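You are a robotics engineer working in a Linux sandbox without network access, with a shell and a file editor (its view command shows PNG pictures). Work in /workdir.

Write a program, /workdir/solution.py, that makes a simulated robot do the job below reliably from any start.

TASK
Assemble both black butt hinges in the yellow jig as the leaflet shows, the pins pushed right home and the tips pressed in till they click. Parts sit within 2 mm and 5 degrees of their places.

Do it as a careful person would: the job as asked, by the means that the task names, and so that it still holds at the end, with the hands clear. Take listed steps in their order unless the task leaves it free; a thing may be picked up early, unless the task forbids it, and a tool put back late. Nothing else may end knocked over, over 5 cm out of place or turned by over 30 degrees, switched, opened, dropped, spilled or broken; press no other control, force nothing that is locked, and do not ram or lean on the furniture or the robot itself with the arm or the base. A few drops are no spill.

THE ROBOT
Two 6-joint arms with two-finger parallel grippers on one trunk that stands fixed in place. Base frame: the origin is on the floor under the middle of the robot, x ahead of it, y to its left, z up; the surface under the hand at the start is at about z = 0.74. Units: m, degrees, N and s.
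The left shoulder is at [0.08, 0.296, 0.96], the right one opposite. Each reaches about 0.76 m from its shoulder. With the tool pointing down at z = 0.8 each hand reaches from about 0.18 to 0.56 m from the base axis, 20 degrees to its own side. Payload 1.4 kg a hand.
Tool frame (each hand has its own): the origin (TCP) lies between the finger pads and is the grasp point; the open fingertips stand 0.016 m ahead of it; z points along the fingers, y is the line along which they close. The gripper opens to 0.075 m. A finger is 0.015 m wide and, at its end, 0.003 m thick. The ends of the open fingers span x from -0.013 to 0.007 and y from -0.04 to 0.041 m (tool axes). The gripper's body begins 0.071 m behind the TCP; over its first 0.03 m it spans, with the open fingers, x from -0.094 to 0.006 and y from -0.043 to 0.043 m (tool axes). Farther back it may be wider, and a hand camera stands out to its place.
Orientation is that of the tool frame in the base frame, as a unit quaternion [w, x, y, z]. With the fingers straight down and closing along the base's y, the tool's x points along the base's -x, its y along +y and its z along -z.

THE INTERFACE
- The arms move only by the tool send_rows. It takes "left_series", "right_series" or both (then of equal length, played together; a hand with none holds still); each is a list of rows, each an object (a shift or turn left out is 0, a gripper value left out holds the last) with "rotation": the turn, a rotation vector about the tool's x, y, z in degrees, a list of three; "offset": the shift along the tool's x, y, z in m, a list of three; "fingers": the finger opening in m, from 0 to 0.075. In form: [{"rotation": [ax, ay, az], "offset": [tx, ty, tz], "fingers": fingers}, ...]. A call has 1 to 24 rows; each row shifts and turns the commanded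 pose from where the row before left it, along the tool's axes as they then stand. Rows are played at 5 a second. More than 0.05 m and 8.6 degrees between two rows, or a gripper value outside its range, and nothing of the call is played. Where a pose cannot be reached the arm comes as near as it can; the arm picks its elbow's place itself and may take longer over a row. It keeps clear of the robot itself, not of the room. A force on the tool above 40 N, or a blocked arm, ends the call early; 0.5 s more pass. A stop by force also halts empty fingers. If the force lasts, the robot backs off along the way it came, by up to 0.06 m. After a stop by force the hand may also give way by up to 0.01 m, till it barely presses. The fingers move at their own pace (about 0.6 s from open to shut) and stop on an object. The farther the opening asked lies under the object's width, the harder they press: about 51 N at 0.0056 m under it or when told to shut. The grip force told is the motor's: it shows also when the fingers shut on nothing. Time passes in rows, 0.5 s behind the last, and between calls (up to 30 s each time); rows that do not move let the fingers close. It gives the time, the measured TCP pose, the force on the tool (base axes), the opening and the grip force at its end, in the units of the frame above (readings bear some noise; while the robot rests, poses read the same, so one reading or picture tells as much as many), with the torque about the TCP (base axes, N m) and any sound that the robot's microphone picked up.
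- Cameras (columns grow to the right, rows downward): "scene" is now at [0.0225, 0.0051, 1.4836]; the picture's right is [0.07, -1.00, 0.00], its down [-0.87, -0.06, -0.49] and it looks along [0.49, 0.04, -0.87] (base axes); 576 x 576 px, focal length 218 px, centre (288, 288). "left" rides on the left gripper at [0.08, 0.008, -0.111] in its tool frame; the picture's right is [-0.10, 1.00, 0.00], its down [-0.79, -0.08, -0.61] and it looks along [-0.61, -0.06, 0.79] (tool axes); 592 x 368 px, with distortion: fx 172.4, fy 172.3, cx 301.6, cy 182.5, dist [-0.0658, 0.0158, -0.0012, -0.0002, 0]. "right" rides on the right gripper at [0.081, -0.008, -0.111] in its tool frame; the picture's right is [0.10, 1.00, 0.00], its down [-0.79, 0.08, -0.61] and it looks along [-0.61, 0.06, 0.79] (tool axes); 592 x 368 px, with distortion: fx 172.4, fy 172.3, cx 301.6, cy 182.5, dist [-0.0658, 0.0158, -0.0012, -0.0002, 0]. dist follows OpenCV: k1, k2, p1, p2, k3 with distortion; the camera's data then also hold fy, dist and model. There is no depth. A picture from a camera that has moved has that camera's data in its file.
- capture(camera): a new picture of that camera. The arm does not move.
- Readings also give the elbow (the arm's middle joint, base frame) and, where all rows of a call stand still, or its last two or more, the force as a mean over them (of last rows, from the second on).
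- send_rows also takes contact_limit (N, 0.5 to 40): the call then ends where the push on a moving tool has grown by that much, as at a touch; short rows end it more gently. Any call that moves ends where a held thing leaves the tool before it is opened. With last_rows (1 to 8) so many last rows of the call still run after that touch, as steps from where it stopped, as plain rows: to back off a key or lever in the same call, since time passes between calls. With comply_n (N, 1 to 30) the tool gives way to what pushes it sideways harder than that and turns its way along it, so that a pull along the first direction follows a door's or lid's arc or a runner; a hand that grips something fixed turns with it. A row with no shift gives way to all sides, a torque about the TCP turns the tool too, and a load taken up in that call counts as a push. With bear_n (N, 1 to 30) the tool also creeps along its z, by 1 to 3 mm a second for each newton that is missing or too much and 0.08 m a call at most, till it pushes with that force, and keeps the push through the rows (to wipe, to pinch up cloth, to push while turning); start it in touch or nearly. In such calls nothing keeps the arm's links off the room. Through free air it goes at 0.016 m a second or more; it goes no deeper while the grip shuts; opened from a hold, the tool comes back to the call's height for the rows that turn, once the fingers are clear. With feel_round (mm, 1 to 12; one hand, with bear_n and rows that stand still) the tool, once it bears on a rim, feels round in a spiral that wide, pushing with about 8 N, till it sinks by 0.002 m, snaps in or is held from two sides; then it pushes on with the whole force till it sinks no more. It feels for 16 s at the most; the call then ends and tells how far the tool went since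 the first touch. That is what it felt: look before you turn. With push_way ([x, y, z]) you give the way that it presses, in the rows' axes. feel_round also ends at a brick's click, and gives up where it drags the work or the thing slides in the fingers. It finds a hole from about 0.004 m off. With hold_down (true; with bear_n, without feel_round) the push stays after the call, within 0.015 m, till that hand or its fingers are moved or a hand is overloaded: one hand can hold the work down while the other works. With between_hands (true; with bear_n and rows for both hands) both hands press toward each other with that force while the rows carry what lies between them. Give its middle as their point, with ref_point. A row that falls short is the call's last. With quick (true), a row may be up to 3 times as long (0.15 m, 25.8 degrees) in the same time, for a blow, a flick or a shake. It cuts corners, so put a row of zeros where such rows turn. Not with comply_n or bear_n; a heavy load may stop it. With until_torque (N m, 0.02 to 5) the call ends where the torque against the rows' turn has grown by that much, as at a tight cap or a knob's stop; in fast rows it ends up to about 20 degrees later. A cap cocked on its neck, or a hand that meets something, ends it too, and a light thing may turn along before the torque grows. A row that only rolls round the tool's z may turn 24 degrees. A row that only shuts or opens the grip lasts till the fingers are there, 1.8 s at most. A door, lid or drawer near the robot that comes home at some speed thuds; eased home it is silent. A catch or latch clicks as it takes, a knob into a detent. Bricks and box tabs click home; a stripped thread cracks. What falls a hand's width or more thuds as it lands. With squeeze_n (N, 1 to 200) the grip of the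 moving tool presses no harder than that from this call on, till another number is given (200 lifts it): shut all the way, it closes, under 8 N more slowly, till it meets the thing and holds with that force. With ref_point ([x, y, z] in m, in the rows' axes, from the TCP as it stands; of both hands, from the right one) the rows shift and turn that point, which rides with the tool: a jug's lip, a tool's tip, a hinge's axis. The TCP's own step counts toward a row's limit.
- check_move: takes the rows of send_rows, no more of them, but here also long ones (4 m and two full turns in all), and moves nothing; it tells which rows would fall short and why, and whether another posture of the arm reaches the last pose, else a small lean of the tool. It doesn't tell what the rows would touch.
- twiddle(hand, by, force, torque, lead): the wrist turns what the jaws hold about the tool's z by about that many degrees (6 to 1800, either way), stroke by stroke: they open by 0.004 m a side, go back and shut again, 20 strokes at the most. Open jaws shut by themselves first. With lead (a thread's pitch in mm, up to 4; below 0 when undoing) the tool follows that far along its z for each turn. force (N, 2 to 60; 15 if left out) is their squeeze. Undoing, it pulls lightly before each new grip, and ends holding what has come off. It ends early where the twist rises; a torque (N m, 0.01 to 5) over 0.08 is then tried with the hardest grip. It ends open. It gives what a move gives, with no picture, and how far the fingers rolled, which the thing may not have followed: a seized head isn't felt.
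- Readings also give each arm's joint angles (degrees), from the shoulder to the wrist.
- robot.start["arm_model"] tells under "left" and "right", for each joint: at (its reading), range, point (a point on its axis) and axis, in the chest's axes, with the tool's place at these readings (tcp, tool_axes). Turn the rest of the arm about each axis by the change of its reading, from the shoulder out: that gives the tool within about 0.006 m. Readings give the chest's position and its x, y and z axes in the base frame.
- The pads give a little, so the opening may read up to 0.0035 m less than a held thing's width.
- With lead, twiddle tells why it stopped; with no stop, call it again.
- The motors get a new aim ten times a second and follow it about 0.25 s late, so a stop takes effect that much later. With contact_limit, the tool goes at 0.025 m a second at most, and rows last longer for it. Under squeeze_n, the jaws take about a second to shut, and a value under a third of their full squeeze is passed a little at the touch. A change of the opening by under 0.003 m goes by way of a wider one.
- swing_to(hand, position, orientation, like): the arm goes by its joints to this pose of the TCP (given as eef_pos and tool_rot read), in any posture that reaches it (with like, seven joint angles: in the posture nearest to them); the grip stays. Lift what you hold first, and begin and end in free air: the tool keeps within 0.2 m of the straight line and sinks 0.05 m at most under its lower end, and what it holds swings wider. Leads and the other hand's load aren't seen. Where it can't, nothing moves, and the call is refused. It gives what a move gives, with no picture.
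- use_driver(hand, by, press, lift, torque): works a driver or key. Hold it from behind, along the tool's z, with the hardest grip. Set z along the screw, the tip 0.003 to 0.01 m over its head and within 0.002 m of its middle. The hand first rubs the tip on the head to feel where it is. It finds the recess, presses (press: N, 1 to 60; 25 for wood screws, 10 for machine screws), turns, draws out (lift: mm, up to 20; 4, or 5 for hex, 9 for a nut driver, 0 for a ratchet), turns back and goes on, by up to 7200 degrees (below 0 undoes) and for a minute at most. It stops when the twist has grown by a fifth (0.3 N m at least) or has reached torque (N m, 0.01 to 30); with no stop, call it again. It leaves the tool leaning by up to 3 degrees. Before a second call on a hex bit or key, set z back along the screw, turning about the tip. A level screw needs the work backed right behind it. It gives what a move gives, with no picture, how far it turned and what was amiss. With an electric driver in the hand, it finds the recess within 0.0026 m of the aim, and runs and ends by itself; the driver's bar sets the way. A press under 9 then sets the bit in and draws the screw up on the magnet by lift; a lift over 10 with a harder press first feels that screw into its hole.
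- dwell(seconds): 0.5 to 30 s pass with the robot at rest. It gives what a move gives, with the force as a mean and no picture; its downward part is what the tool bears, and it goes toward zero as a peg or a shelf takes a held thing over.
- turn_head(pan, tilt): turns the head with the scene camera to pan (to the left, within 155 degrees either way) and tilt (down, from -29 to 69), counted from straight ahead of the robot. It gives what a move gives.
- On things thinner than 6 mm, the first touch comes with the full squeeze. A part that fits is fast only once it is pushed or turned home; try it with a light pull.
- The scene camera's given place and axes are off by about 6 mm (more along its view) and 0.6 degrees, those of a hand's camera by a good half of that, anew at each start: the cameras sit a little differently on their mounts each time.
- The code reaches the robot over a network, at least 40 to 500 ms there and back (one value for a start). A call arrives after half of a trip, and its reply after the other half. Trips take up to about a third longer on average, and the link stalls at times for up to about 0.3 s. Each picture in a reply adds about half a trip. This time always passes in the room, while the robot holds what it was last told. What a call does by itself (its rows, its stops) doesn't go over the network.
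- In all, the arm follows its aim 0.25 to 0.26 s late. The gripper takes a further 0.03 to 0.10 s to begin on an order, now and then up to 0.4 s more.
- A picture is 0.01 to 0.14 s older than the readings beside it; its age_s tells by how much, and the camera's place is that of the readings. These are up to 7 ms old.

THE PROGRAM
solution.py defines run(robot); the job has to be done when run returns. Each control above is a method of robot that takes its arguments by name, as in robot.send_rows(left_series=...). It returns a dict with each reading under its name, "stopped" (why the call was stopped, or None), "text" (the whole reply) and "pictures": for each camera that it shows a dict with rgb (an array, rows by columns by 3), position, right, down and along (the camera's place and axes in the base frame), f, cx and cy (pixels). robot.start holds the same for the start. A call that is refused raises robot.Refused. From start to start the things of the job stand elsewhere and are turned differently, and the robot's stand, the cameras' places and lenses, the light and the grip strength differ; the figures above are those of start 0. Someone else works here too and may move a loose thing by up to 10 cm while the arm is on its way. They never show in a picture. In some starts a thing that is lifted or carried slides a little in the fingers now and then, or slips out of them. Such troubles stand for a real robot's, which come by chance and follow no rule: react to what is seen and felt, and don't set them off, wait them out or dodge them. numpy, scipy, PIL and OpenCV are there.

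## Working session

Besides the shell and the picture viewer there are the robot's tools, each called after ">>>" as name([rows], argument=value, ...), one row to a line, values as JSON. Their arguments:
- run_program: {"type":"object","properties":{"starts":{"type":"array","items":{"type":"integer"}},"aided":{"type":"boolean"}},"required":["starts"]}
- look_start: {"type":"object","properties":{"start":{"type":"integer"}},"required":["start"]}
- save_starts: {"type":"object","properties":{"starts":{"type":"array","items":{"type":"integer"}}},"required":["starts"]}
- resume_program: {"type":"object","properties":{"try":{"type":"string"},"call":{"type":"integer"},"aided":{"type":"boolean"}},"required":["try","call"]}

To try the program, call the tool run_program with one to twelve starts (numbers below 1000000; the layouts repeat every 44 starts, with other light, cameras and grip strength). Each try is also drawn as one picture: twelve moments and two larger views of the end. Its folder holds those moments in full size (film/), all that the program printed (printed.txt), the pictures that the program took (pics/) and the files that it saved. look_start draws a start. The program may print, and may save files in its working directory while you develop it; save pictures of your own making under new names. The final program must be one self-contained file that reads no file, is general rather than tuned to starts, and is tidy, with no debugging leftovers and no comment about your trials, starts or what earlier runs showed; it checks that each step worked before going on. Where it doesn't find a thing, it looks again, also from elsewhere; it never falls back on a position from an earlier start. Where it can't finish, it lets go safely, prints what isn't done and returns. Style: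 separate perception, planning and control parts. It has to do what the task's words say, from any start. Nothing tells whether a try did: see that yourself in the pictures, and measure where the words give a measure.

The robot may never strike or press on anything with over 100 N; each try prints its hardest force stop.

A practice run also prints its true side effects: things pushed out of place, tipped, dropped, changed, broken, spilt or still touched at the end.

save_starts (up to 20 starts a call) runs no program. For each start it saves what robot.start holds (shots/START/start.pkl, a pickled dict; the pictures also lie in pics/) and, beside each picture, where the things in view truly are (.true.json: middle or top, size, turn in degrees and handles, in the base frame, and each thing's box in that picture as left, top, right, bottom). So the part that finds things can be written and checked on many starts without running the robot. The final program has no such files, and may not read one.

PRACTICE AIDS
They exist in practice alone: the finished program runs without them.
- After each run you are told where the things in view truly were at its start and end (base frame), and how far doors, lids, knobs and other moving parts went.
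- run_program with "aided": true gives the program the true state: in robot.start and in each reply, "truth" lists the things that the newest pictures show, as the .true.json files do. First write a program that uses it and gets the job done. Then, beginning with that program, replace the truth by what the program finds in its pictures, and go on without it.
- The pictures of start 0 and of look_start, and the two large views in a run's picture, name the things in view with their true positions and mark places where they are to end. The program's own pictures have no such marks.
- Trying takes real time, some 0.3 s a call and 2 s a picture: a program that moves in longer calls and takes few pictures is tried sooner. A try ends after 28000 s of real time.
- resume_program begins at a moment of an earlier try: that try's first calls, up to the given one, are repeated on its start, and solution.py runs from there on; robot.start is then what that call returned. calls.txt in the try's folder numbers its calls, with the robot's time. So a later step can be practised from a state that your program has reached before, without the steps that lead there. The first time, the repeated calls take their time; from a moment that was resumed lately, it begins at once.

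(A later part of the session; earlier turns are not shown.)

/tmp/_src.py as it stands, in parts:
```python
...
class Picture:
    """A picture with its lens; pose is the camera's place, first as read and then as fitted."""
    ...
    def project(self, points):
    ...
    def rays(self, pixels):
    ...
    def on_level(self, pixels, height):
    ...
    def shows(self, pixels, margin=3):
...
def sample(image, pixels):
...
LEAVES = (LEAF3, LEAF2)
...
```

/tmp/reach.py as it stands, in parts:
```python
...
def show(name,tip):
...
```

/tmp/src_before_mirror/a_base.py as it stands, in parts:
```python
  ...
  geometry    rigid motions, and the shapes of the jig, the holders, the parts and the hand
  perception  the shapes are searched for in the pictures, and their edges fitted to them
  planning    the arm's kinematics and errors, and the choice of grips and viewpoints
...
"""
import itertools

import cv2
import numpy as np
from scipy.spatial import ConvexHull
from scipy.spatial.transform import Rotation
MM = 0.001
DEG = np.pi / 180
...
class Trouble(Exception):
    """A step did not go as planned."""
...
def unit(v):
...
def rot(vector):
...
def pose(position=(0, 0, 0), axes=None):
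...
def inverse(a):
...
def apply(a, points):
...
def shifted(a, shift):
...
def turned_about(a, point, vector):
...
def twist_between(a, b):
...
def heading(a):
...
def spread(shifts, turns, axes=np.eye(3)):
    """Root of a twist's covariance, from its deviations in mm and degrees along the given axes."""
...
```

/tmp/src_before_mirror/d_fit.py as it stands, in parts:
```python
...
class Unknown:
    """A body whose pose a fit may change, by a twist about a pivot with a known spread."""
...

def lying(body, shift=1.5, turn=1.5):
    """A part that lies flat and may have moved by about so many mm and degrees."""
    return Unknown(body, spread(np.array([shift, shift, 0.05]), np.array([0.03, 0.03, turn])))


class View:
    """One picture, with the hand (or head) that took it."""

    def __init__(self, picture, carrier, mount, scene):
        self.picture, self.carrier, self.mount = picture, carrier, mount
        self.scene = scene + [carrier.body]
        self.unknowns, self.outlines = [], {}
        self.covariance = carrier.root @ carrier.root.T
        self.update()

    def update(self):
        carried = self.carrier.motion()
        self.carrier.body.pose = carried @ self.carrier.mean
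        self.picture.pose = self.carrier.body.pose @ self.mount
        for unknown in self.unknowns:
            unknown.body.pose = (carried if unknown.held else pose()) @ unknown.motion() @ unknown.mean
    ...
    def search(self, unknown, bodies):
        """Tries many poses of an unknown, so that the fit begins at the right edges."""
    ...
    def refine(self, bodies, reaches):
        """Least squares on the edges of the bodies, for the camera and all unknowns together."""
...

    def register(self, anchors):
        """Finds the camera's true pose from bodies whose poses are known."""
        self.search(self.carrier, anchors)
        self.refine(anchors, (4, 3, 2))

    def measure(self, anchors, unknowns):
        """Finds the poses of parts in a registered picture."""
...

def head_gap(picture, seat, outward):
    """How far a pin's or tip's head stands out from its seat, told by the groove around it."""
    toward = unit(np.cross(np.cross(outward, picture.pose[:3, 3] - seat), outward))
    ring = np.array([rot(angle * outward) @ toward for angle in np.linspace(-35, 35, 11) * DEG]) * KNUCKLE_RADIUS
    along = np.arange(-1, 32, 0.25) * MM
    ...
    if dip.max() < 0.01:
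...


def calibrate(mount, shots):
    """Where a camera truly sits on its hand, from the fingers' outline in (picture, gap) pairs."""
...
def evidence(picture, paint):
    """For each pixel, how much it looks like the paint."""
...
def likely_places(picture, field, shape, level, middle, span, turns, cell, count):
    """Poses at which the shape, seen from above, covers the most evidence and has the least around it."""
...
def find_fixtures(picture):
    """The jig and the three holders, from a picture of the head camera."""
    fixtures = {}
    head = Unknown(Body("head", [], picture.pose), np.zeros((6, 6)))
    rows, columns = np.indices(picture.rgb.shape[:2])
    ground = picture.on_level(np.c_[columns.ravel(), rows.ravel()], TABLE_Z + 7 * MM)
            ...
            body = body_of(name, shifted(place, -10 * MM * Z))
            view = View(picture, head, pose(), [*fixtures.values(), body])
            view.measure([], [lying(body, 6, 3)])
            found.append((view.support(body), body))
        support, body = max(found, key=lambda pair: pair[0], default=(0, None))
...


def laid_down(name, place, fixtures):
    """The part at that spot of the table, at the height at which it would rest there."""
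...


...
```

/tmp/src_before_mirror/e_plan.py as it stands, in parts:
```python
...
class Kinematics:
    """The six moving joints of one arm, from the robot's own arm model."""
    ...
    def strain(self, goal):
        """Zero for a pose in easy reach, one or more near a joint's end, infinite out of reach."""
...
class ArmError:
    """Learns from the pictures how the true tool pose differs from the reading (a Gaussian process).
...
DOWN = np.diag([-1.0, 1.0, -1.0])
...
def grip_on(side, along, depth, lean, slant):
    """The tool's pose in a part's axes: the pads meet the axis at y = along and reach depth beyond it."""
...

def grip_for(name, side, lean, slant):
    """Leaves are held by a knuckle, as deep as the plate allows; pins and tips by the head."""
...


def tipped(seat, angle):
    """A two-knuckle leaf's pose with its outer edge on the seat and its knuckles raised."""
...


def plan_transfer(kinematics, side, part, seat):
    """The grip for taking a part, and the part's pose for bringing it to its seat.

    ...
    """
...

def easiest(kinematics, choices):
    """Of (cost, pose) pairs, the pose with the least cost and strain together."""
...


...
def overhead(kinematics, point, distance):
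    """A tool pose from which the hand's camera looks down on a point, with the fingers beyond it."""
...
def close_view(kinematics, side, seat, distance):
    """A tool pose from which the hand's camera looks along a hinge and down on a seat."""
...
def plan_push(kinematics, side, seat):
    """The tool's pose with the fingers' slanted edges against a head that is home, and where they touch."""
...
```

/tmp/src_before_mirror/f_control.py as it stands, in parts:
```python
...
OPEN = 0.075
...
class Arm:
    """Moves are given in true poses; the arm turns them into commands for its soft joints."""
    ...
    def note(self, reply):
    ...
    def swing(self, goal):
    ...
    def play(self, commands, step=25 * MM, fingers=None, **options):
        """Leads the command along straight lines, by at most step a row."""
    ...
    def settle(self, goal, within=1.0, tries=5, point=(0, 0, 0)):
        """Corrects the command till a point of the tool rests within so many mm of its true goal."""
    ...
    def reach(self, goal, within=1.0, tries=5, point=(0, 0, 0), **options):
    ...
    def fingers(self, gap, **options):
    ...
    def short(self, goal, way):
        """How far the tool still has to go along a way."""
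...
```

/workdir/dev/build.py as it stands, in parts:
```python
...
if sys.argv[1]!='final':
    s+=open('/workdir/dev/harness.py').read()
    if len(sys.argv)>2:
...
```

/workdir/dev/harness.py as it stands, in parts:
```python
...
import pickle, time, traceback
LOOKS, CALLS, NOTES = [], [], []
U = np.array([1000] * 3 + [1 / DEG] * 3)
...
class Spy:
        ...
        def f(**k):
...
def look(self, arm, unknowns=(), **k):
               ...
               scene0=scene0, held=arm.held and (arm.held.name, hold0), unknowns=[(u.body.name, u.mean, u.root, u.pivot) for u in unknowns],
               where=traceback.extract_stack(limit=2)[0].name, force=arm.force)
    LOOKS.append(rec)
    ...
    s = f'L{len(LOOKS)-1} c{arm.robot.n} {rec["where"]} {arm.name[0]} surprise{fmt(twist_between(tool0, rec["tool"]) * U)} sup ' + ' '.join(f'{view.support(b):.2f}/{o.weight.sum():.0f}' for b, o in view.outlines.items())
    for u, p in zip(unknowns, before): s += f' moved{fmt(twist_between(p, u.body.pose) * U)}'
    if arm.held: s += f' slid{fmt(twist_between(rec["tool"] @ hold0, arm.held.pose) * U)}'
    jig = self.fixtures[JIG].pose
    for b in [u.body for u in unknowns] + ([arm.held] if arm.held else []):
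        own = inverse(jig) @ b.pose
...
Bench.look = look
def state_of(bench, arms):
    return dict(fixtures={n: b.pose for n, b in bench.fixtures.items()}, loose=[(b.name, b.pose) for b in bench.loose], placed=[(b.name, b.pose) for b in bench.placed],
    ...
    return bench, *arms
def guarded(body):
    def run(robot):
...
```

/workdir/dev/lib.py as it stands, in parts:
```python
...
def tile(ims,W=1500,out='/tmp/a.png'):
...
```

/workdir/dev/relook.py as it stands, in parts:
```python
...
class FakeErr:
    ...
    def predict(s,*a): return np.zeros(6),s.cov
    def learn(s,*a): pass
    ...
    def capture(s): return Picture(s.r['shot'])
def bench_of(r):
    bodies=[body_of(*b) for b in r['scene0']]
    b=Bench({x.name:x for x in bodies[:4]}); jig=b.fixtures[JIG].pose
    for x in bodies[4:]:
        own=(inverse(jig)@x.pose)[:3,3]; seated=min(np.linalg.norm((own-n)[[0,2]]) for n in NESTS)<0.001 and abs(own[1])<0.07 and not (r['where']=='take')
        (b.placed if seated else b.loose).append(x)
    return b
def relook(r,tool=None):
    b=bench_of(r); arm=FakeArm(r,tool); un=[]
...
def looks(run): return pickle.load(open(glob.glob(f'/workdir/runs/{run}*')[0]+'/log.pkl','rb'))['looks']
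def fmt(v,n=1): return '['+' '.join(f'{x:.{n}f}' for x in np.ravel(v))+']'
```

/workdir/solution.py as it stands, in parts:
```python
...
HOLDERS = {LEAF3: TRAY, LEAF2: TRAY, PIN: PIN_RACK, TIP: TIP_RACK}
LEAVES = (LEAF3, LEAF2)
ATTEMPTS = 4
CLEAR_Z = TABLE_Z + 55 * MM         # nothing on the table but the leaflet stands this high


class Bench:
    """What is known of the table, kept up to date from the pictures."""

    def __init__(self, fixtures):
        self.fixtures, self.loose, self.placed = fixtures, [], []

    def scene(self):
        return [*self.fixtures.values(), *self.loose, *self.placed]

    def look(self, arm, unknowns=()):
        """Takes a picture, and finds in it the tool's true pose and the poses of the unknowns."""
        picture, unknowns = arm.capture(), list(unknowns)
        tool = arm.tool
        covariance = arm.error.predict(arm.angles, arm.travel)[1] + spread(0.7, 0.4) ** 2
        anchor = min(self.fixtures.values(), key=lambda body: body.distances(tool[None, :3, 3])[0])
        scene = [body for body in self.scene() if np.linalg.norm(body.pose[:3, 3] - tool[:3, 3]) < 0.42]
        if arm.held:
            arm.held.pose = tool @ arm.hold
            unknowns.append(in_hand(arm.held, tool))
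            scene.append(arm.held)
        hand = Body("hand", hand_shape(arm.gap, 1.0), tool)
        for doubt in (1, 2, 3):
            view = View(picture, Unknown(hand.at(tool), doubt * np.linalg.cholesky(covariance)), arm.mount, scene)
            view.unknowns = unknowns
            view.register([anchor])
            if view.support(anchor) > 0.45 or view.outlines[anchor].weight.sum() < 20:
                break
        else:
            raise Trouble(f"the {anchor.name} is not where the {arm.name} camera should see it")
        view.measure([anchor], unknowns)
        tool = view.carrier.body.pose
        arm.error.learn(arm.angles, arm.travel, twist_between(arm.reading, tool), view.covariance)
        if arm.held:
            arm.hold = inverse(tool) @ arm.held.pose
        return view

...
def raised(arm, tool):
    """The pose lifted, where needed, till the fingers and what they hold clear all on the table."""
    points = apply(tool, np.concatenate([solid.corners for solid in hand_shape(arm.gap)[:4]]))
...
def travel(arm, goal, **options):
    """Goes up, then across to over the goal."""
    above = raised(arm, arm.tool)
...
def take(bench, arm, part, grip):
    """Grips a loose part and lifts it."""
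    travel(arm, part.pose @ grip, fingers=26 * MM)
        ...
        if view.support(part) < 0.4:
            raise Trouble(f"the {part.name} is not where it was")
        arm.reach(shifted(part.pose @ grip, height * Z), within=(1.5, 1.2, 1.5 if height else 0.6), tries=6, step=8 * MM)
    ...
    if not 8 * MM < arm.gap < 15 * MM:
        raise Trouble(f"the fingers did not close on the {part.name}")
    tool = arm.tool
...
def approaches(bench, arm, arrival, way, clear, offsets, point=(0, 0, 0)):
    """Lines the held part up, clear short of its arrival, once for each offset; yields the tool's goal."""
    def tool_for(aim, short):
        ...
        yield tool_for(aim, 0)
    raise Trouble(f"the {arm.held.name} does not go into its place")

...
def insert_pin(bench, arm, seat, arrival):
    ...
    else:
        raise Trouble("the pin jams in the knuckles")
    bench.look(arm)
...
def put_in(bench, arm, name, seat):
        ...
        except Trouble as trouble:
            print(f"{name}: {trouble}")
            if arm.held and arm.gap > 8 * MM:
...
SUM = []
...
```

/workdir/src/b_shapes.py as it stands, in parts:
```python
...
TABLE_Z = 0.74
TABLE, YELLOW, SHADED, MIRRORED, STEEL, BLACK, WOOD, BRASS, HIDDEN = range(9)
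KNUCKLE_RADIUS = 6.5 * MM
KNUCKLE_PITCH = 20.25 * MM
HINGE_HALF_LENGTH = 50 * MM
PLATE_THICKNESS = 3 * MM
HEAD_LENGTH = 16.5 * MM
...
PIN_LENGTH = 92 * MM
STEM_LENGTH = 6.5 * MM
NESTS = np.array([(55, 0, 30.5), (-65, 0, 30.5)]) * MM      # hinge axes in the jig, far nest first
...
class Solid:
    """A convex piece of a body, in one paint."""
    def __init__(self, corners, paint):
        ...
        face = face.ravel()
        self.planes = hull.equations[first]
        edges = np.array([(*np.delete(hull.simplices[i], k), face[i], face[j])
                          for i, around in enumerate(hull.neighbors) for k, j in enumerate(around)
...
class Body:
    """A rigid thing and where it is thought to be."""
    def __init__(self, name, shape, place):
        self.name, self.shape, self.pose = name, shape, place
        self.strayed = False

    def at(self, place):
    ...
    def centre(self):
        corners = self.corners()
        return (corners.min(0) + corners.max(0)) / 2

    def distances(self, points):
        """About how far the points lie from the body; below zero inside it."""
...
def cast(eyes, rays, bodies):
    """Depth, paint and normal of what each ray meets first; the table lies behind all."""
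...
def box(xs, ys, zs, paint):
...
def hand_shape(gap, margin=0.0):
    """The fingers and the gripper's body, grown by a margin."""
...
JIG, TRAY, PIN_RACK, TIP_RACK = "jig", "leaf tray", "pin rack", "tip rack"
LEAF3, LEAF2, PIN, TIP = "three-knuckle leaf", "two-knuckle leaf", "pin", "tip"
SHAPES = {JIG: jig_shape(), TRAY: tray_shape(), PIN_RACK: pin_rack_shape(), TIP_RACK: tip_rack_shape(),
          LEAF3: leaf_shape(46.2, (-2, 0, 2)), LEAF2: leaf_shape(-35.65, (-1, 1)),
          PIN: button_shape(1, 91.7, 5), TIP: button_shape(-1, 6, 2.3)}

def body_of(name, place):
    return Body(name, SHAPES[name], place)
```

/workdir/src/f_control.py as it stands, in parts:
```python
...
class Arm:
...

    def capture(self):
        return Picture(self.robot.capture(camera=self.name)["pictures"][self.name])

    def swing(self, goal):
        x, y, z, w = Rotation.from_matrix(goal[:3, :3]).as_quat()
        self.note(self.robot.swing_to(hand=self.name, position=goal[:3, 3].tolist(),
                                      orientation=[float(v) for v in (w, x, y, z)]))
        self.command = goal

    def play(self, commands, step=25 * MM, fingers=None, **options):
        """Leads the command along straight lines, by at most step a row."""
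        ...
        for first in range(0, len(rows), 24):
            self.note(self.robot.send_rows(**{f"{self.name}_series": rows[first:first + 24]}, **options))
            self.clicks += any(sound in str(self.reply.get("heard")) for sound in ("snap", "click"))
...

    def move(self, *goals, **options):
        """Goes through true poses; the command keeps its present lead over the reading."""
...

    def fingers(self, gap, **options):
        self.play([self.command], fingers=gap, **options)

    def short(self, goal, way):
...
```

View /workdir/runs/017_start1/film/04_102s.png

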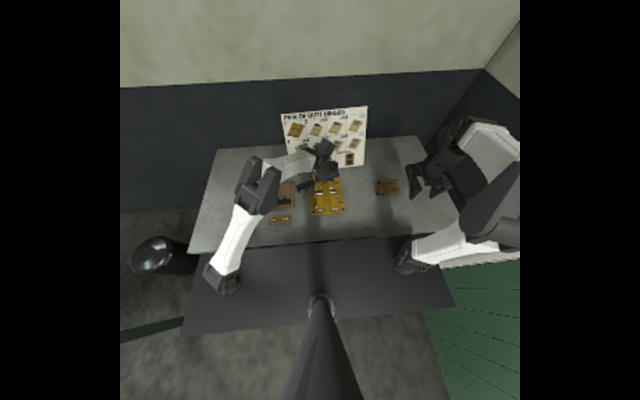

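```bash
cd /workdir && python3 - <<'E'
p='src/a_base.py'; s=open(p).read()
s=s.replace("import itertools\n\nimport cv2\nimport numpy as np\n","import copy\nimport itertools\n\nimport cv2\nimport numpy as np\nfrom scipy.ndimage import zoom\nfrom scipy.optimize import linprog\n")
open(p,'w').write(s)

p='src/b_shapes.py'; s=open(p).read()
s=s.replace("        self.planes = hull.equations[first]\n","        self.planes, self.volume = hull.equations[first], hull.volume\n")
s=s.replace("        self.strayed = False\n","")
s=s.replace('''        corners = self.corners()
        return (corners.min(0) + corners.max(0)) / 2
''','''        """The centre of mass."""
        return apply(self.pose, np.average([solid.centre for solid in self.shape], axis=0,
                                           weights=[solid.volume for solid in self.shape]))
''')
s=s.replace('''

def body_of(name, place):
    return Body(name, SHAPES[name], place)
''','''LEAVES = (LEAF3, LEAF2)

# Each kind of part has a holder, with two slots.
HOLDERS = {LEAF3: TRAY, LEAF2: TRAY, PIN: PIN_RACK, TIP: TIP_RACK}
SLOTS = {LEAF3: [(21.8, -67, 24.5), (21.8, 67, 24.5)], LEAF2: [(-25.5, -67, 24.5), (-25.5, 67, 24.5)],
         PIN: [(-24, -40, 24.3), (24, -40, 24.3)], TIP: [(0, -35, 23.3), (0, 21, 23.3)]}

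# The space behind the jig, where the leaflet leans back; the hands keep out of it.
LEAFLET_SPACE = [Solid([(x, y, z) for z in (0, 270) for x in (125 + 0.3 * z, 450) for y in (-350, 350)], HIDDEN)]


def body_of(name, place):
    return Body(name, SHAPES[name], place)


def underside(name):
    """Points on which a part can rest, in its own axes."""
    corners = np.concatenate([solid.corners for solid in SHAPES[name]])
    low, high = corners.min(axis=0) + 0.3 * MM, corners.max(axis=0) - 0.3 * MM
    xs = np.linspace(low[0], high[0], 12) if name in LEAVES else [0]
    below = np.array([(x, y, -0.02) for x in xs for y in np.linspace(low[1], high[1], 30)])
    depth = cast(below, np.tile(Z, (len(below), 1)), [body_of(name, pose())])[0]
    return (below + depth[:, None].clip(0, 1) * Z)[depth < 1]


UNDERSIDES = {name: underside(name) for name in HOLDERS}


def rested(name, place, scene):
    """The part at that spot, lowered and tilted till it rests on what lies under it."""
    body = body_of(name, place)
    roll = 0.25 if name in LEAVES else 0
    for _ in range(4):
        points, centre = apply(body.pose, UNDERSIDES[name]), body.centre()
        gaps = cast(points + 0.1 * Z, np.tile(-Z, (len(points), 1)), scene)[0] - 0.1
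        axes = unit(body.pose[:3, :2].T * [1, 1, 0])
        rises = np.column_stack([np.ones(len(points)), *(np.cross(axis, points - centre)[:, 2] for axis in axes)])
        move = linprog([1, 0, 0], -rises, gaps, bounds=[(None, None), (-0.25, 0.25), (-roll, roll)]).x
        body.pose = shifted(turned_about(body.pose, centre, move[1:] @ axes), move[0] * Z)
        if np.abs(move[1:]).max() < 0.5 * DEG:
            break
    return body
''')
open(p,'w').write(s)

p='src/d_fit.py'; s=open(p).read()
old=s[s.index("def lying("):s.index("class View:")]
new='''def lying(body, shift=1.5, turn=1.5):
    """A thing at rest that may have moved by about so many mm and degrees; a tilted one may also sink or rock."""
    if body.pose[2, 2] > np.cos(1 * DEG):
        return Unknown(body, spread(np.array([shift, shift, 0.05]), np.array([0.03, 0.03, turn])))
    return Unknown(body, spread(np.array([shift, shift, 0.6 * shift]),
                                np.array([turn, turn if body.name in LEAVES else 0.01, turn]), body.pose[:3, :3]),
                   body.centre())


def in_hand(part, tool, doubt):
    """A held part may have slid and swivelled between the pads."""
    across, along = tool[:3, 1], part.pose[:3, 1]
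    axes = np.column_stack([across, along, np.cross(across, along)])
    pivot = part.pose[:3, 3] + along * ((apply(tool, (0, 0, 12 * MM)) - part.pose[:3, 3]) @ along)
    roll = 2.0 * doubt if part.name in LEAVES else 0.01
    return Unknown(part, spread(np.array([0.3, 1.2 * doubt, 1.2 * doubt]), np.array([2.0 * doubt, roll, 0.5]), axes),
                   pivot, held=True)


'''
s=s.replace(old,new)
s=s.replace('''    def __init__(self, picture, carrier, mount, scene):
        self.picture, self.carrier, self.mount = picture, carrier, mount
        self.scene = scene + [carrier.body]
        self.unknowns, self.outlines = [], {}
''','''    def __init__(self, picture, carrier, mount, scene, unknowns):
        self.picture, self.carrier, self.mount = picture, carrier, mount
        self.scene = scene + [carrier.body]
        self.unknowns, self.outlines = unknowns, {}
''')
old=s[s.index("    def register(self, anchors):"):s.index("def head_gap(")]
new='''    def fit(self, anchors=()):
        """Finds the camera's true pose from bodies whose poses are known, and then the unknowns."""
        if anchors:
            self.search(self.carrier, anchors)
            self.refine(anchors, (4, 3, 2))
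        for unknown in self.unknowns:
            self.search(unknown, [unknown.body])
        self.refine([*anchors, *(unknown.body for unknown in self.unknowns)], (3, 2, 2))
        return self

    def with_part(self, body, shift, turn):
        """The view, its camera taken as known, with one more body fitted into it."""
        steady = Unknown(self.carrier.body, np.zeros((6, 6)))
        return View(self.picture, steady, self.mount, self.scene[:-1] + [body], [lying(body, shift, turn)]).fit()

    def support(self, body):
        return self.outlines[body].support(self.picture)

    def size(self, body):
        """How much of the body's outline the picture should show."""
        return self.outlines[body].weight.sum()


def with_point_seen(picture, pin, across):
    """A held pin's pose, swivelled about its head till its point lies where the shank ends in the picture."""
    head, across = apply(pin.pose, -HEAD_LENGTH / 2 * Y), across * np.sign(across @ pin.pose[:3, 0])
    poses = [turned_about(pin.pose, head, angle * across) for angle in np.arange(-8, 8.1, 0.25) * DEG]
    ends = np.array([apply(place, PIN_LENGTH * Y) + 1.2 * MM * Z for place in poses])
    if ends[0, 2] > ends[-1, 2]:
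        poses, ends = poses[::-1], ends[::-1]
    look = sample(picture.look, picture.project(ends)[None])[0] * [2, 1]
    change = np.linalg.norm(look[4:] - look[:-4], axis=1)
    peaks = np.flatnonzero((change[:-1] > 0.12) & (change[:-1] >= change[1:]))
    return poses[peaks[0] + 2] if len(peaks) else pin.pose


'''
s=s.replace(old,new)
s=s.replace('''    head = Unknown(Body("head", [], picture.pose), np.zeros((6, 6)))
''','''    head = Unknown(Body("head", [], picture.pose), np.zeros((6, 6)))
''')
s=s.replace('''            view = View(picture, head, pose(), [*fixtures.values(), body])
            view.measure([], [lying(body, 6, 3)])
''','''            view = View(picture, head, pose(), [*fixtures.values(), body], [lying(body, 6, 3)]).fit()
''')
old=s[s.index("def laid_down("):]
new='''def resting_choices(picture, guess, scene):
    """The ways in which a part can rest so that the picture shows it where the guess lies."""
    seen, choices = picture.project(guess.centre()), []
    for level in TABLE_Z + np.array([22, 5, 13, 30, 38]) * MM:
        body = rested(guess.name, shifted(guess.pose, picture.on_level(seen, level)[0] - guess.centre()), scene)
        if abs(body.centre()[2] - level) < 6 * MM:
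            body.pose = shifted(body.pose, picture.on_level(seen, body.centre()[2])[0] - body.centre())
            if all(np.abs(body.corners() - other.corners()).max() > 3 * MM for other in choices):
                choices.append(body)
    return choices


def fit_resting(view, body):
    """Fits a part to the picture, lets it come to rest there and fits it again; yields each result with its merit."""
    for shift, turn in ((3.5, 4), (1.5, 2)):
        trial = view.with_part(body, shift, turn * (3 if body.name == TIP else 1))
        if trial.support(body) < 0.4:
            return
        if trial.support(body) > 0.6:
            yield trial.size(body) * (trial.support(body) - 0.5), body
        body = rested(body.name, body.pose, view.scene[:-1])


def find_parts(view, names, middle):
    """The loose parts of these kinds that a registered picture from above shows."""
    picture = view.picture
    rows, columns = np.mgrid[1:picture.size[1]:3, 1:picture.size[0]:3]
    paints = cast(picture.pose[:3, 3], picture.rays(np.c_[columns.ravel(), rows.ravel()]), view.scene)[1]
    paints = cv2.resize(paints.reshape(rows.shape).astype(np.uint8), tuple(picture.size), interpolation=cv2.INTER_NEAREST)
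    found = []
    for name in names:
        paint = SHAPES[name][0].paint
        alike = np.isin(paints, (HIDDEN, BLACK) if paint == BLACK else (HIDDEN, YELLOW, BRASS)).astype(np.uint8)
        field = evidence(picture, paint) * (1 - cv2.dilate(alike, np.ones((3, 3), np.uint8)))
        for place in likely_places(picture, field, SHAPES[name], TABLE_Z + 20 * MM, middle, 0.22,
                                   np.arange(0, 360, 6) * DEG, 2 * MM, 6):
            for body in resting_choices(picture, body_of(name, place), view.scene[:-1]):
                found += fit_resting(view, body)
    parts = []
    for _, body in sorted(found, key=lambda pair: -pair[0]):
        seen = picture.project(np.array([apply(body.pose, solid.centre) for solid in body.shape]))
        if np.all(cast(picture.pose[:3, 3], picture.rays(seen), parts)[1] == TABLE):
            parts.append(body)
    return parts
'''
s=s.replace(old,new); open(p,'w').write(s)

p='src/e_plan.py'; s=open(p).read()
old=s[s.index("def grip_for("):s.index("def tipped(")]
new='''def handles(name, side):
    """Where a part can be held, best first: the place along its axis, and the greatest depth."""
    if name in LEAVES:
        return [(side * k * KNUCKLE_PITCH, 5.5 * MM) for k in ((0, 2, -2) if name == LEAF3 else (1, -1))]
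    return np.array([(-8, 9), (-7.5, 4.5)] if name == PIN else [(11.5, 9), (9.5, 4.5)]) * MM


def grip_for(name, side, handle, lean, slant):
    """Leaves are held by a knuckle, as deep as the plate allows; pins and tips by the head."""
    along, depth = handle
    if name in LEAVES:
        rise = np.sin(lean) * (1 if name == LEAF3 else -1)
        room = KNUCKLE_RADIUS - PLATE_THICKNESS + min(KNUCKLE_RADIUS * rise, (KNUCKLE_RADIUS + 2.8 * MM) * rise)
        depth = min(room / np.cos(lean), depth)
    return grip_on(side, along, depth, lean, slant)


STRADDLE = 22 * MM          # the fingers' opening on the way to and from a part
HAND_POINTS = np.concatenate([zoom(solid.corners.reshape(2, 2, 2, 3), (5, 3, 1, 1), order=1).reshape(-1, 3) for solid in
                              hand_shape(STRADDLE) + [box((55, 105), (-25, 25), (-135, -90), HIDDEN)]])


def has_room(tool, obstacles):
    points = apply(tool, HAND_POINTS)
    return points[:, 2].min() > TABLE_Z and all(body.distances(points).min() > -0.7 * MM for body in obstacles)


'''
s=s.replace(old,new)
old=s[s.index("def plan_transfer("):s.index("def easiest(")]
new='''def transfer_cost(name, slant, first, second):
    """How awkward it is to take a part with one lean and to bring it with another."""
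    turn, cost = second - first, (first ** 2 + second ** 2) / (60 * DEG) ** 2
    if name == LEAF3:
        return np.inf if turn else cost + (slant / (45 * DEG)) ** 2 + ((first - 12 * DEG) / (22 * DEG)) ** 4
    if name == LEAF2:
        return np.inf if turn < 0 else (cost + (slant / (35 * DEG)) ** 2 + (max(first, 0) / (9 * DEG)) ** 4
                                        + (turn / (16 * DEG)) ** 2)
    return cost + ((slant - 28 * DEG) / (20 * DEG)) ** 2


def plan_transfer(kinematics, sides, part, seat, obstacles):
    """The grip for taking a part, and the part's pose for bringing it to a seat; None where there is none.

    A pin or tip may be turned about its axis on the way, and a two-knuckle leaf may arrive
    tipped, where the seat needs a greater lean than the grip can have.
    """
    leans = np.arange(-16, 36, 4) * DEG
    for side in sides:
        for handle in handles(part.name, side):
            plans = []
            for slant in np.arange(0, 41, 5) * DEG:
                grips = [grip_for(part.name, side, handle, lean, slant) for lean in leans]
                taking = [kinematics.strain(part.pose @ grip) for grip in grips]
                bringing = [kinematics.strain(seat @ grip) for grip in grips]
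                for first, second in itertools.product(range(len(leans)), repeat=2):
                    cost = taking[first] + bringing[second] + transfer_cost(part.name, slant, leans[first], leans[second])
                    if cost < 12:
                        plans.append((cost, grips[first], leans[second] - leans[first]))
            for _, grip, turn in sorted(plans, key=lambda plan: plan[0]):
                arrival = tipped(seat, turn) if part.name == LEAF2 else seat @ pose(axes=rot(-turn * Y))
                if has_room(part.pose @ grip, obstacles) and has_room(arrival @ grip, obstacles):
                    return grip, arrival
    return None


'''
s=s.replace(old,new); open(p,'w').write(s)

p='src/f_control.py'; s=open(p).read()
s=s.replace('''    def capture(self):
''','''    def call(self, control, **arguments):
        try:
            self.note(getattr(self.robot, control)(**arguments))
        except self.robot.Refused as refusal:
            self.command = self.reading
            raise Trouble(f"the {self.name} arm refused a move: {refusal}") from refusal
        self.clicks += any(sound in str(self.reply.get("heard")) for sound in ("snap", "click"))
        if self.reply["stopped"]:
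            self.command = self.reading
            raise Trouble(f"the {self.name} arm {self.reply['stopped']}")

    def capture(self):
''')
s=s.replace('''        self.note(self.robot.swing_to(hand=self.name, position=goal[:3, 3].tolist(),
                                      orientation=[float(v) for v in (w, x, y, z)]))
''','''        self.call("swing_to", hand=self.name, position=goal[:3, 3].tolist(), orientation=[float(v) for v in (w, x, y, z)])
''')
old=s[s.index("            self.note(self.robot.send_rows("):s.index("    def move(self")]
s=s.replace(old,'''            self.call("send_rows", **{f"{self.name}_series": rows[first:first + 24]})

''')
s=s.replace("def play(self, commands, step=25 * MM, fingers=None, **options):","def play(self, commands, step=25 * MM, fingers=None):")
s=s.replace('''    def fingers(self, gap, **options):
        self.play([self.command], fingers=gap, **options)
''','''    def fingers(self, gap):
        self.play([self.command], fingers=gap)
''')
open(p,'w').write(s)
E
cat > src/g_job.py <<'E'


# ======================================================================================
# The job: what lies where
# ======================================================================================

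ORDER = (LEAF3, LEAF2, PIN, TIP)
ATTEMPTS = 7
CLEAR_Z = TABLE_Z + 52 * MM         # nothing on the table but the leaflet stands this high
HOME_GAP = 0.9 * MM                 # a head that is home stands out by less than this


class Hinge:
    """A nest of the jig, the parts that were put in, and the names of those found to sit well."""

    def __init__(self, label, place):
        self.label, self.place, self.parts, self.checked = label, place, {}, set()

    def seat(self, name):
        """Where a part belongs; pin and tip go by the three-knuckle leaf as it lies."""
        if name in LEAVES:
            return self.place
        return self.parts[LEAF3].pose @ pose((-1 if name == PIN else 1) * HINGE_HALF_LENGTH * Y)


class Bench:
    """What is known of the table, kept up to date from the pictures."""

    def __init__(self, fixtures):
        self.fixtures, self.loose = fixtures, []
        self.lost = {}              # for a kind of part, where one of them went astray
        self.hinges = [Hinge(label, fixtures[JIG].pose @ pose(nest)) for label, nest in zip(("far", "near"), NESTS)]
        self.leaflet = Body("leaflet", LEAFLET_SPACE, fixtures[JIG].pose)

    def scene(self):
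        return [*self.fixtures.values(), *self.loose, *(part for hinge in self.hinges for part in hinge.parts.values())]

    def obstacles(self, part):
        return [self.leaflet, *(body for body in self.scene() if body is not part)]

    def slots(self, name):
        return [self.fixtures[HOLDERS[name]].pose @ pose(np.array(slot) * MM) for slot in SLOTS[name]]

    def in_slot(self, part):
        return any(np.abs(part.corners() - part.at(slot).corners()).max() < 25 * MM for slot in self.slots(part.name))

    def free_slot(self, part):
        others = [other.centre() for other in self.loose if other is not part]
        return max(self.slots(part.name), key=lambda slot: min(
            [np.linalg.norm(part.at(slot).centre() - other) for other in others], default=1))

    def give_up(self, hinge, name):
        """A part is not in its place after all, and has to be looked for."""
        self.lost[name] = hinge.parts.pop(name).centre()
        hinge.checked.discard(name)

    def look(self, arm, unknowns=()):
        """Takes a picture, and finds in it the tool's true pose, the held part's and those of the unknowns."""
        picture, tool = arm.capture(), arm.tool
        root = np.linalg.cholesky(arm.error.predict(arm.angles, arm.travel)[1] + spread(0.7, 0.4) ** 2)
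        anchor = min(self.fixtures.values(), key=lambda body: body.distances(tool[None, :3, 3])[0])
        held = [arm.held] if arm.held else []
        scene = [body for body in self.scene() if np.linalg.norm(body.pose[:3, 3] - tool[:3, 3]) < 0.42] + held
        hand, views = Body("hand", hand_shape(arm.gap, 1.0), tool), []
        for doubt in (1, 2, 3.5):
            moving = [copy.copy(unknown) for unknown in unknowns]
            for part in held:
                part.pose = tool @ arm.hold
                moving.append(in_hand(part, tool, doubt))
            view = View(picture, Unknown(hand.at(tool), doubt * root), arm.mount, scene, moving).fit([anchor])
            anchored = view.support(anchor) if view.size(anchor) > 20 else 1
            holding = view.support(arm.held) if arm.held else 1
            if anchored > 0.45:
                views.append((2 * anchored + holding - 0.05 * doubt, view))
            if anchored > 0.62 and holding > 0.75:
                break
        if not views:
            raise Trouble(f"the {anchor.name} is not where the {arm.name} camera should see it")
        view = max(views, key=lambda pair: pair[0])[1]
        view.update()
        tool = view.carrier.body.pose
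        arm.error.learn(arm.angles, arm.travel, twist_between(arm.reading, tool), view.covariance)
        if arm.held and view.support(arm.held) > 0.45:
            arm.hold = inverse(tool) @ arm.held.pose
        return view

    def survey(self, arm, name, point):
        """Looks down on a spot, renews the list of the loose parts around it, and gives those of that kind."""
        names = LEAVES if name in LEAVES else (name,)
        point = np.array([min(point[0], self.fixtures[JIG].pose[0, 3] + 30 * MM), point[1], TABLE_Z + 22 * MM])
        travel(arm, overhead(arm.kinematics, point, 0.24), fingers=OPEN)
        self.loose = [part for part in self.loose
                      if part.name not in names or np.abs(part.centre() - point).max() > 0.26]
        found = [part for part in find_parts(self.look(arm), names, point)
                 if self.leaflet.distances(part.centre()[None])[0] > -20 * MM]
        self.loose += found
        return [part for part in found if part.name == name]


def raised(arm, tool):
    """The pose lifted, where needed, till the fingers and what they hold clear all on the table."""
    points = apply(tool, np.concatenate([solid.corners for solid in hand_shape(arm.gap)[:4]]))
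    if arm.held:
        points = np.r_[points, arm.held.at(tool @ arm.hold).corners()]
    return shifted(tool, max(CLEAR_Z - points[:, 2].min(), 0) * Z)


def travel(arm, goal, **options):
    """Goes up, then across to over the goal."""
    above = raised(arm, arm.tool)
    if above[2, 3] > arm.tool[2, 3] + 4 * MM:
        arm.reach(above, within=5, step=12 * MM)
    arm.reach(raised(arm, goal), within=4, **options)


def backed(tool, distance):
    return tool @ pose(-distance * Z)


# ======================================================================================
# The job: finding, taking and putting down
# ======================================================================================

def sightings(bench, arm, name):
    """Yields loose parts of a kind, looking from one spot after another; one that went astray comes first."""
    holder = bench.fixtures[HOLDERS[name]].pose[:3, 3]
    around = np.array([(0, 0, 0), (-0.03, 0.09, 0), (-0.03, -0.09, 0), (-0.12, 0, 0), (0.08, 0, 0)])
    left = sum(name not in hinge.parts for hinge in bench.hinges)
    spots = [(spot, False) for spot in holder + around]
    if name in bench.lost:
        spots = [(spot, True) for spot in bench.lost[name] + around] + spots
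    for spot, strays_only in spots:
        try:
            parts = bench.survey(arm, name, spot)
        except Trouble as trouble:
            print(f"{name}: {trouble}")
            continue
        if strays_only and len(parts) < left:
            parts = [part for part in parts if not bench.in_slot(part)]
        yield from sorted(parts, key=lambda part: (bench.in_slot(part),
                                                   np.linalg.norm(part.centre() - bench.fixtures[JIG].pose[:3, 3])))


def fetch(bench, arm, name, seat):
    """Takes a part for a seat, and gives the pose in which it is to arrive.

    A part that cannot be gripped as the seat needs is first laid in a slot of its holder.
    """
    for _ in range(3):
        for part in sightings(bench, arm, name):
            obstacles = bench.obstacles(part)
            if plan := plan_transfer(arm.kinematics, [arm.side], part, seat, obstacles):
                take(bench, arm, part, plan[0])
                return plan[1]
            if plan := plan_transfer(arm.kinematics, [arm.side, -arm.side], part, bench.free_slot(part), obstacles):
                take(bench, arm, part, plan[0])
                put_down(bench, arm, plan[1])
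                break
            print(f"{name}: no grip reaches the one at {part.centre().round(3)}")
        else:
            break
    raise Trouble(f"no {name} can be taken")


def take(bench, arm, part, grip):
    """Grips a loose part and lifts it."""
    bench.lost[part.name] = part.centre()
    travel(arm, backed(part.pose @ grip, 22 * MM), fingers=STRADDLE)
    for distance, slack, within in ((22, 3.0, 2.0), (4, 1.0, 1.3), (0, 1.0, (1.5, 1.2, 0.6))):
        if bench.look(arm, [lying(part, slack, slack)]).support(part) < 0.4:
            raise Trouble(f"the {part.name} is not where it was")
        arm.reach(backed(part.pose @ grip, distance * MM), within, tries=6, step=8 * MM)
    arm.fingers(0.0)
    if not 8 * MM < arm.gap < 15 * MM:
        raise Trouble(f"the fingers did not close on the {part.name}")
    hold = inverse(arm.tool) @ part.pose
    hold[1, 3] = 0
    hold[:3, :3] = rot(np.cross(hold[:3, 1], unit(hold[:3, 1] * [1, 0, 1]))) @ hold[:3, :3]
    bench.loose.remove(part)
    del bench.lost[part.name]
    arm.held, arm.hold = part, hold
    arm.reach(raised(arm, arm.tool), within=5, step=10 * MM)
    bench.look(arm)


def let_go(arm):
    """Opens the fingers and draws them back along their own length."""
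    arm.held = None
    arm.fingers(STRADDLE)
    arm.reach(backed(arm.tool, 22 * MM), within=4, step=8 * MM)


def put_down(bench, arm, place):
    """Lays the held part in a slot of its holder."""
    for height in (30 * MM, 10 * MM):
        travel(arm, shifted(place, height * Z) @ inverse(arm.hold))
        bench.look(arm)
        arm.reach(shifted(place, 10 * MM * Z) @ inverse(arm.hold), step=8 * MM)
    arm.feed(place @ inverse(arm.hold), -Z, 0.5 * MM, 12 * MM, 0.4)
    arm.held.pose = place
    bench.loose.append(arm.held)
    let_go(arm)


def free_hand(bench, arm):
    """After a trouble: puts back what the hand still holds, or notes where it was lost."""
    try:
        if arm.held and arm.gap > 1.5 * MM:
            put_down(bench, arm, bench.free_slot(arm.held))
    except Trouble as trouble:
        print(f"putting back: {trouble}")
    try:
        if arm.held:
            bench.lost[arm.held.name] = arm.held.at(arm.tool @ arm.hold).centre()
            if arm.gap > 1.5 * MM:
                arm.feed(shifted(arm.tool, (TABLE_Z - arm.tool[2, 3]) * Z), -Z, 20 * MM, 15 * MM, 0.2)
        let_go(arm)
    except Trouble as trouble:
        print(f"letting go: {trouble}")
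    arm.held = None


# ======================================================================================
# The job: putting the parts in
# ======================================================================================

LEAF_OFFSETS = [(0, 0, 0), (0, 0, 0), (0, 1.2, 0), (0, -1.2, 0), (-1.2, 0, 0), (1.2, 0, 0)]
BORE_OFFSETS = [(0, 0, 0), (0, 0, 0), (0, 0, -1.5), (0, 0, 1.5), (1.3, 0, 0), (-1.3, 0, 0), (0, 0, -3), (0, 0, 3)]


def sight(bench, arm):
    """Finds how the held part now lies in the fingers, and the fingers before the jig."""
    view, part = bench.look(arm), arm.held
    if view.support(part) < 0.45:
        raise Trouble(f"the {part.name} has shifted in the fingers")
    if part.name == PIN:
        tool = view.carrier.body.pose
        arm.hold = inverse(tool) @ with_point_seen(view.picture, part, tool[:3, 1])


def approaches(bench, arm, arrival, way, clear, offsets, point=(0, 0, 0)):
    """Lines the held part up, clear short of its arrival, once for each offset; yields the tool's goal."""
    def tool_for(aim, short):
        return shifted(aim, -short * way) @ inverse(arm.hold)

    travel(arm, tool_for(arrival, clear + 8 * MM))
    sight(bench, arm)
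    for offset in offsets:
        aim = shifted(arrival, np.array(offset) * MM)
        arm.reach(tool_for(aim, clear + 5 * MM), within=1.5, step=6 * MM)
        sight(bench, arm)
        arm.reach(tool_for(aim, clear + 1 * MM), within=1 + np.abs(way), step=4 * MM)
        sight(bench, arm)
        arm.settle(tool_for(aim, clear), within=0.6 + np.abs(way), tries=10, point=apply(arm.hold, point))
        yield tool_for(aim, 0)
    raise Trouble(f"the {arm.held.name} does not go into its place")


def lay_leaf(bench, arm, hinge, arrival):
    leaf = arm.held
    off_the_wall = hinge.place[:3, 0] * (-0.6 * MM if leaf.name == LEAF3 else 0)
    for goal in approaches(bench, arm, shifted(arrival, off_the_wall), -Z, 15 * MM, LEAF_OFFSETS):
        arm.feed(goal, -Z, 0.5 * MM, 12 * MM, 0.4)
        if arm.short(goal, -Z) < 2 * MM:
            break
    leaf.pose, hinge.parts[leaf.name] = hinge.place, leaf
    let_go(arm)


def insert_pin(bench, arm, hinge, arrival):
    pin, way = arm.held, arrival[:3, 1]
    for goal in approaches(bench, arm, arrival, way, PIN_LENGTH + 2 * MM, BORE_OFFSETS, PIN_LENGTH * Y):
        if arm.feed(goal, way, PIN_LENGTH - 9 * MM, 13 * MM, 0.5):
            break
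    try:
        slide_in(arm, goal, way)
    except Trouble:
        if arm.gap > 1.5 * MM:
            hinge.checked -= set(LEAVES)
            arm.reach(shifted(goal, -(PIN_LENGTH + 10 * MM) * way), within=5, step=6 * MM)
        if arm.gap > 1.5 * MM or arm.short(goal, way) > PIN_LENGTH - 20 * MM:
            raise
    pin.pose, hinge.parts[PIN] = shifted(arrival, -(arm.short(goal, way) + 3 * MM) * way), pin
    let_go(arm)


def slide_in(arm, goal, way):
    """Feeds the pin through the knuckles, easing it a little each time that it binds."""
    for nudge in ((0, 0, 0), (0, 0, -3), (3, 0, 3), (-6, 0, 0), (3, 0, 3), (0, 0, -3)):
        arm.play([shifted(arm.command, np.array(nudge) * MM)])
        if arm.feed(goal, way, 9 * MM, 20 * MM, 0.2):
            return
        arm.play([shifted(arm.command, -20 * MM * way)], step=5 * MM)
    raise Trouble("the pin jams in the knuckles")


def insert_tip(bench, arm, hinge, arrival):
    tip, way, clicks = arm.held, -arrival[:3, 1], arm.clicks
    for goal in approaches(bench, arm, arrival, way, STEM_LENGTH + 3 * MM, BORE_OFFSETS, -STEM_LENGTH * Y):
        arm.feed(goal, way, 2 * MM, 9 * MM, 0.5)
        press(arm, way, arm.hold[:3, 3], 18, lambda: arm.clicks > clicks)
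        if arm.clicks > clicks:
            break
    tip.pose, hinge.parts[TIP] = shifted(arrival, -1 * MM * way), tip
    let_go(arm)


def press(arm, way, point, force, done):
    """Raises the push step by step up to the force, or till it is done, and takes it back; tells whether it was."""
    start = arm.command
    for _ in range(round(force / 3)):
        if done():
            break
        arm.push(3 * way, point)
    outcome = done()
    arm.play([start], step=8 * MM)
    return outcome


def push_home(bench, arm, hinge, name):
    """Pushes a pin or tip home with the edges of the nearly shut fingers, till it is seen to be."""
    part = hinge.parts[name]
    for force in (6, 12, 15):
        seat = hinge.seat(name)
        way = -arm.side * seat[:3, 1]
        goal, touch = plan_push(arm.kinematics, arm.side, seat)
        out = max((seat[:3, 3] - part.pose[:3, 3]) @ way, 0)
        travel(arm, shifted(goal, -(out + 9 * MM) * way), fingers=3 * MM)
        bench.look(arm)
        arm.reach(shifted(goal, -(out + 8 * MM) * way), within=(1, 2, 1.5), step=8 * MM)
        arm.feed(goal, way, -3 * MM, 9 * MM + out / 4, 0.6)
        nothing_there = press(arm, way, touch, force, lambda: arm.short(goal, way) < -(11 + force / 2) * MM)
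        arm.reach(shifted(goal, -(out + 7 * MM) * way), within=4, step=8 * MM)
        if nothing_there:
            bench.give_up(hinge, name)
            raise Trouble(f"the {name} is no longer in the hinge")
        if head_is_home(bench, arm, hinge, name):
            return
    raise Trouble(f"the {name} stays short of home")


# ======================================================================================
# The job: the checks
# ======================================================================================

def check_leaves(bench, arm, hinge):
    """Looks whether the leaves lie flat in the nest, from a second place if they do not seem to."""
    doubtful = [hinge.parts[name] for name in LEAVES if name in hinge.parts]
    for distance, shift in ((0.16, 0), (0.14, 25 * MM)):
        travel(arm, close_view(arm.kinematics, arm.side, hinge.place @ pose(shift * Y), distance), fingers=OPEN)
        view = bench.look(arm, [Unknown(leaf, spread(np.array([2, 1.5, 1.2]), np.array([1.5, 3, 1.5])))
                                for leaf in doubtful])
        for leaf in list(doubtful):
            off = np.abs(leaf.corners() - leaf.at(hinge.place).corners()).max(axis=0)
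            aside = np.clip(leaf.pose[:3, 3] - hinge.place[:3, 3], -1.2 * MM, 1.2 * MM) * [1, 0.6, 0]
            if view.support(leaf) > 0.6 and np.all(off < np.array([2.2, 2.0, 2.3]) * MM):
                doubtful.remove(leaf)
                hinge.checked.add(leaf.name)
            leaf.pose = shifted(hinge.place, aside)
        if not doubtful:
            return
    for leaf in doubtful:
        bench.give_up(hinge, leaf.name)
    raise Trouble(f"the {doubtful[0].name} does not lie flat in its nest")


def head_is_home(bench, arm, hinge, name):
    """Measures how far the head of a pin or tip stands out from the knuckle."""
    part, leaf = hinge.parts[name], hinge.parts[LEAF3]
    part.pose = hinge.seat(name)
    travel(arm, close_view(arm.kinematics, arm.side, part.pose, 0.135), fingers=OPEN)
    view = bench.look(arm, [lying(leaf, 0.7, 0.1)])
    seat = hinge.seat(name)
    outward = arm.side * seat[:3, 1]
    gap = head_gap(view.picture, seat[:3, 3], outward)
    part.pose = shifted(seat, max(gap, 0) * outward)
    return gap < HOME_GAP


# ======================================================================================
# The job: the order of the steps
# ======================================================================================

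class Hands:
    """The left hand serves the leaves and tips, the right the pins; only one is at the jig at a time."""

    def __init__(self, bench, left, right):
        self.bench, self.left, self.right, self.busy = bench, left, right, None

    def for_part(self, name):
        arm = self.right if name == PIN else self.left
        if self.busy is not arm:
            self.stand_by()
        self.busy = arm
        return arm

    def stand_by(self):
        if self.busy:
            rack = self.bench.fixtures[PIN_RACK if self.busy is self.right else TIP_RACK]
            travel(self.busy, overhead(self.busy.kinematics, rack.pose[:3, 3] + 22 * MM * Z, 0.24), fingers=OPEN)
        self.busy = None


def do_step(bench, arm, hinge, name):
    if name not in hinge.parts:
        arrival = fetch(bench, arm, name, hinge.seat(name))
        {PIN: insert_pin, TIP: insert_tip}.get(name, lay_leaf)(bench, arm, hinge, arrival)
    if name in LEAVES:
        check_leaves(bench, arm, hinge)
    else:
        push_home(bench, arm, hinge, name)
        hinge.checked.add(name)


def assemble(bench, hands, hinge):
    """Does the hinge's open steps in the leaflet's order, each till its check passes."""
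    failures = dict.fromkeys(ORDER, 0)
    while name := next((name for name in ORDER if name not in hinge.checked), None):
        if failures[name] == ATTEMPTS:
            return
        try:
            do_step(bench, hands.for_part(name), hinge, name)
        except Trouble as trouble:
            print(f"{hinge.label} hinge, {name}: {trouble}")
            failures[name] += 1
            free_hand(bench, hands.busy)


def inspect(bench, hands):
    """Looks again at every head, and reopens the step of one that no longer sits home."""
    for name, hinge in itertools.product((TIP, PIN), bench.hinges):
        try:
            if name in hinge.checked and not head_is_home(bench, hands.for_part(name), hinge, name):
                raise Trouble("it is no longer home")
        except Trouble as trouble:
            print(f"{hinge.label} hinge, {name}: {trouble}")
            hinge.checked.discard(name)


def get_ready(robot, arm):
    """Moves an arm out of the head's view, and calibrates its camera."""
    shots = [(Picture(robot.start["pictures"][arm.name]), arm.gap)]
    for place in ((0.27, 0.4, 0.97), (0.33, 0.44, 0.92), (0.24, 0.42, 1.0)):
        try:
            arm.swing(pose(np.multiply(place, (1, arm.side, 1)), DOWN))
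            shots.append((arm.capture(), arm.gap))
            arm.mount = calibrate(inverse(arm.reading) @ shots[-1][0].pose, shots)
            return
        except Trouble as trouble:
            print(trouble)
    raise Trouble(f"the {arm.name} arm could not be made ready")


def find_bench(robot):
    for turn in (None, (0, 55), (-15, 62), (15, 62), (0, 67)):
        if turn:
            robot.turn_head(pan=turn[0], tilt=turn[1])
        try:
            return Bench(find_fixtures(Picture(robot.capture(camera="scene")["pictures"]["scene"])))
        except Trouble as trouble:
            print(trouble)
    raise Trouble("the jig and the holders were not found")


def finish(bench, hands):
    for hinge in bench.hinges:
        assemble(bench, hands, hinge)
    if all(len(hinge.checked) == len(ORDER) for hinge in bench.hinges):
        inspect(bench, hands)
        for hinge in bench.hinges:
            assemble(bench, hands, hinge)
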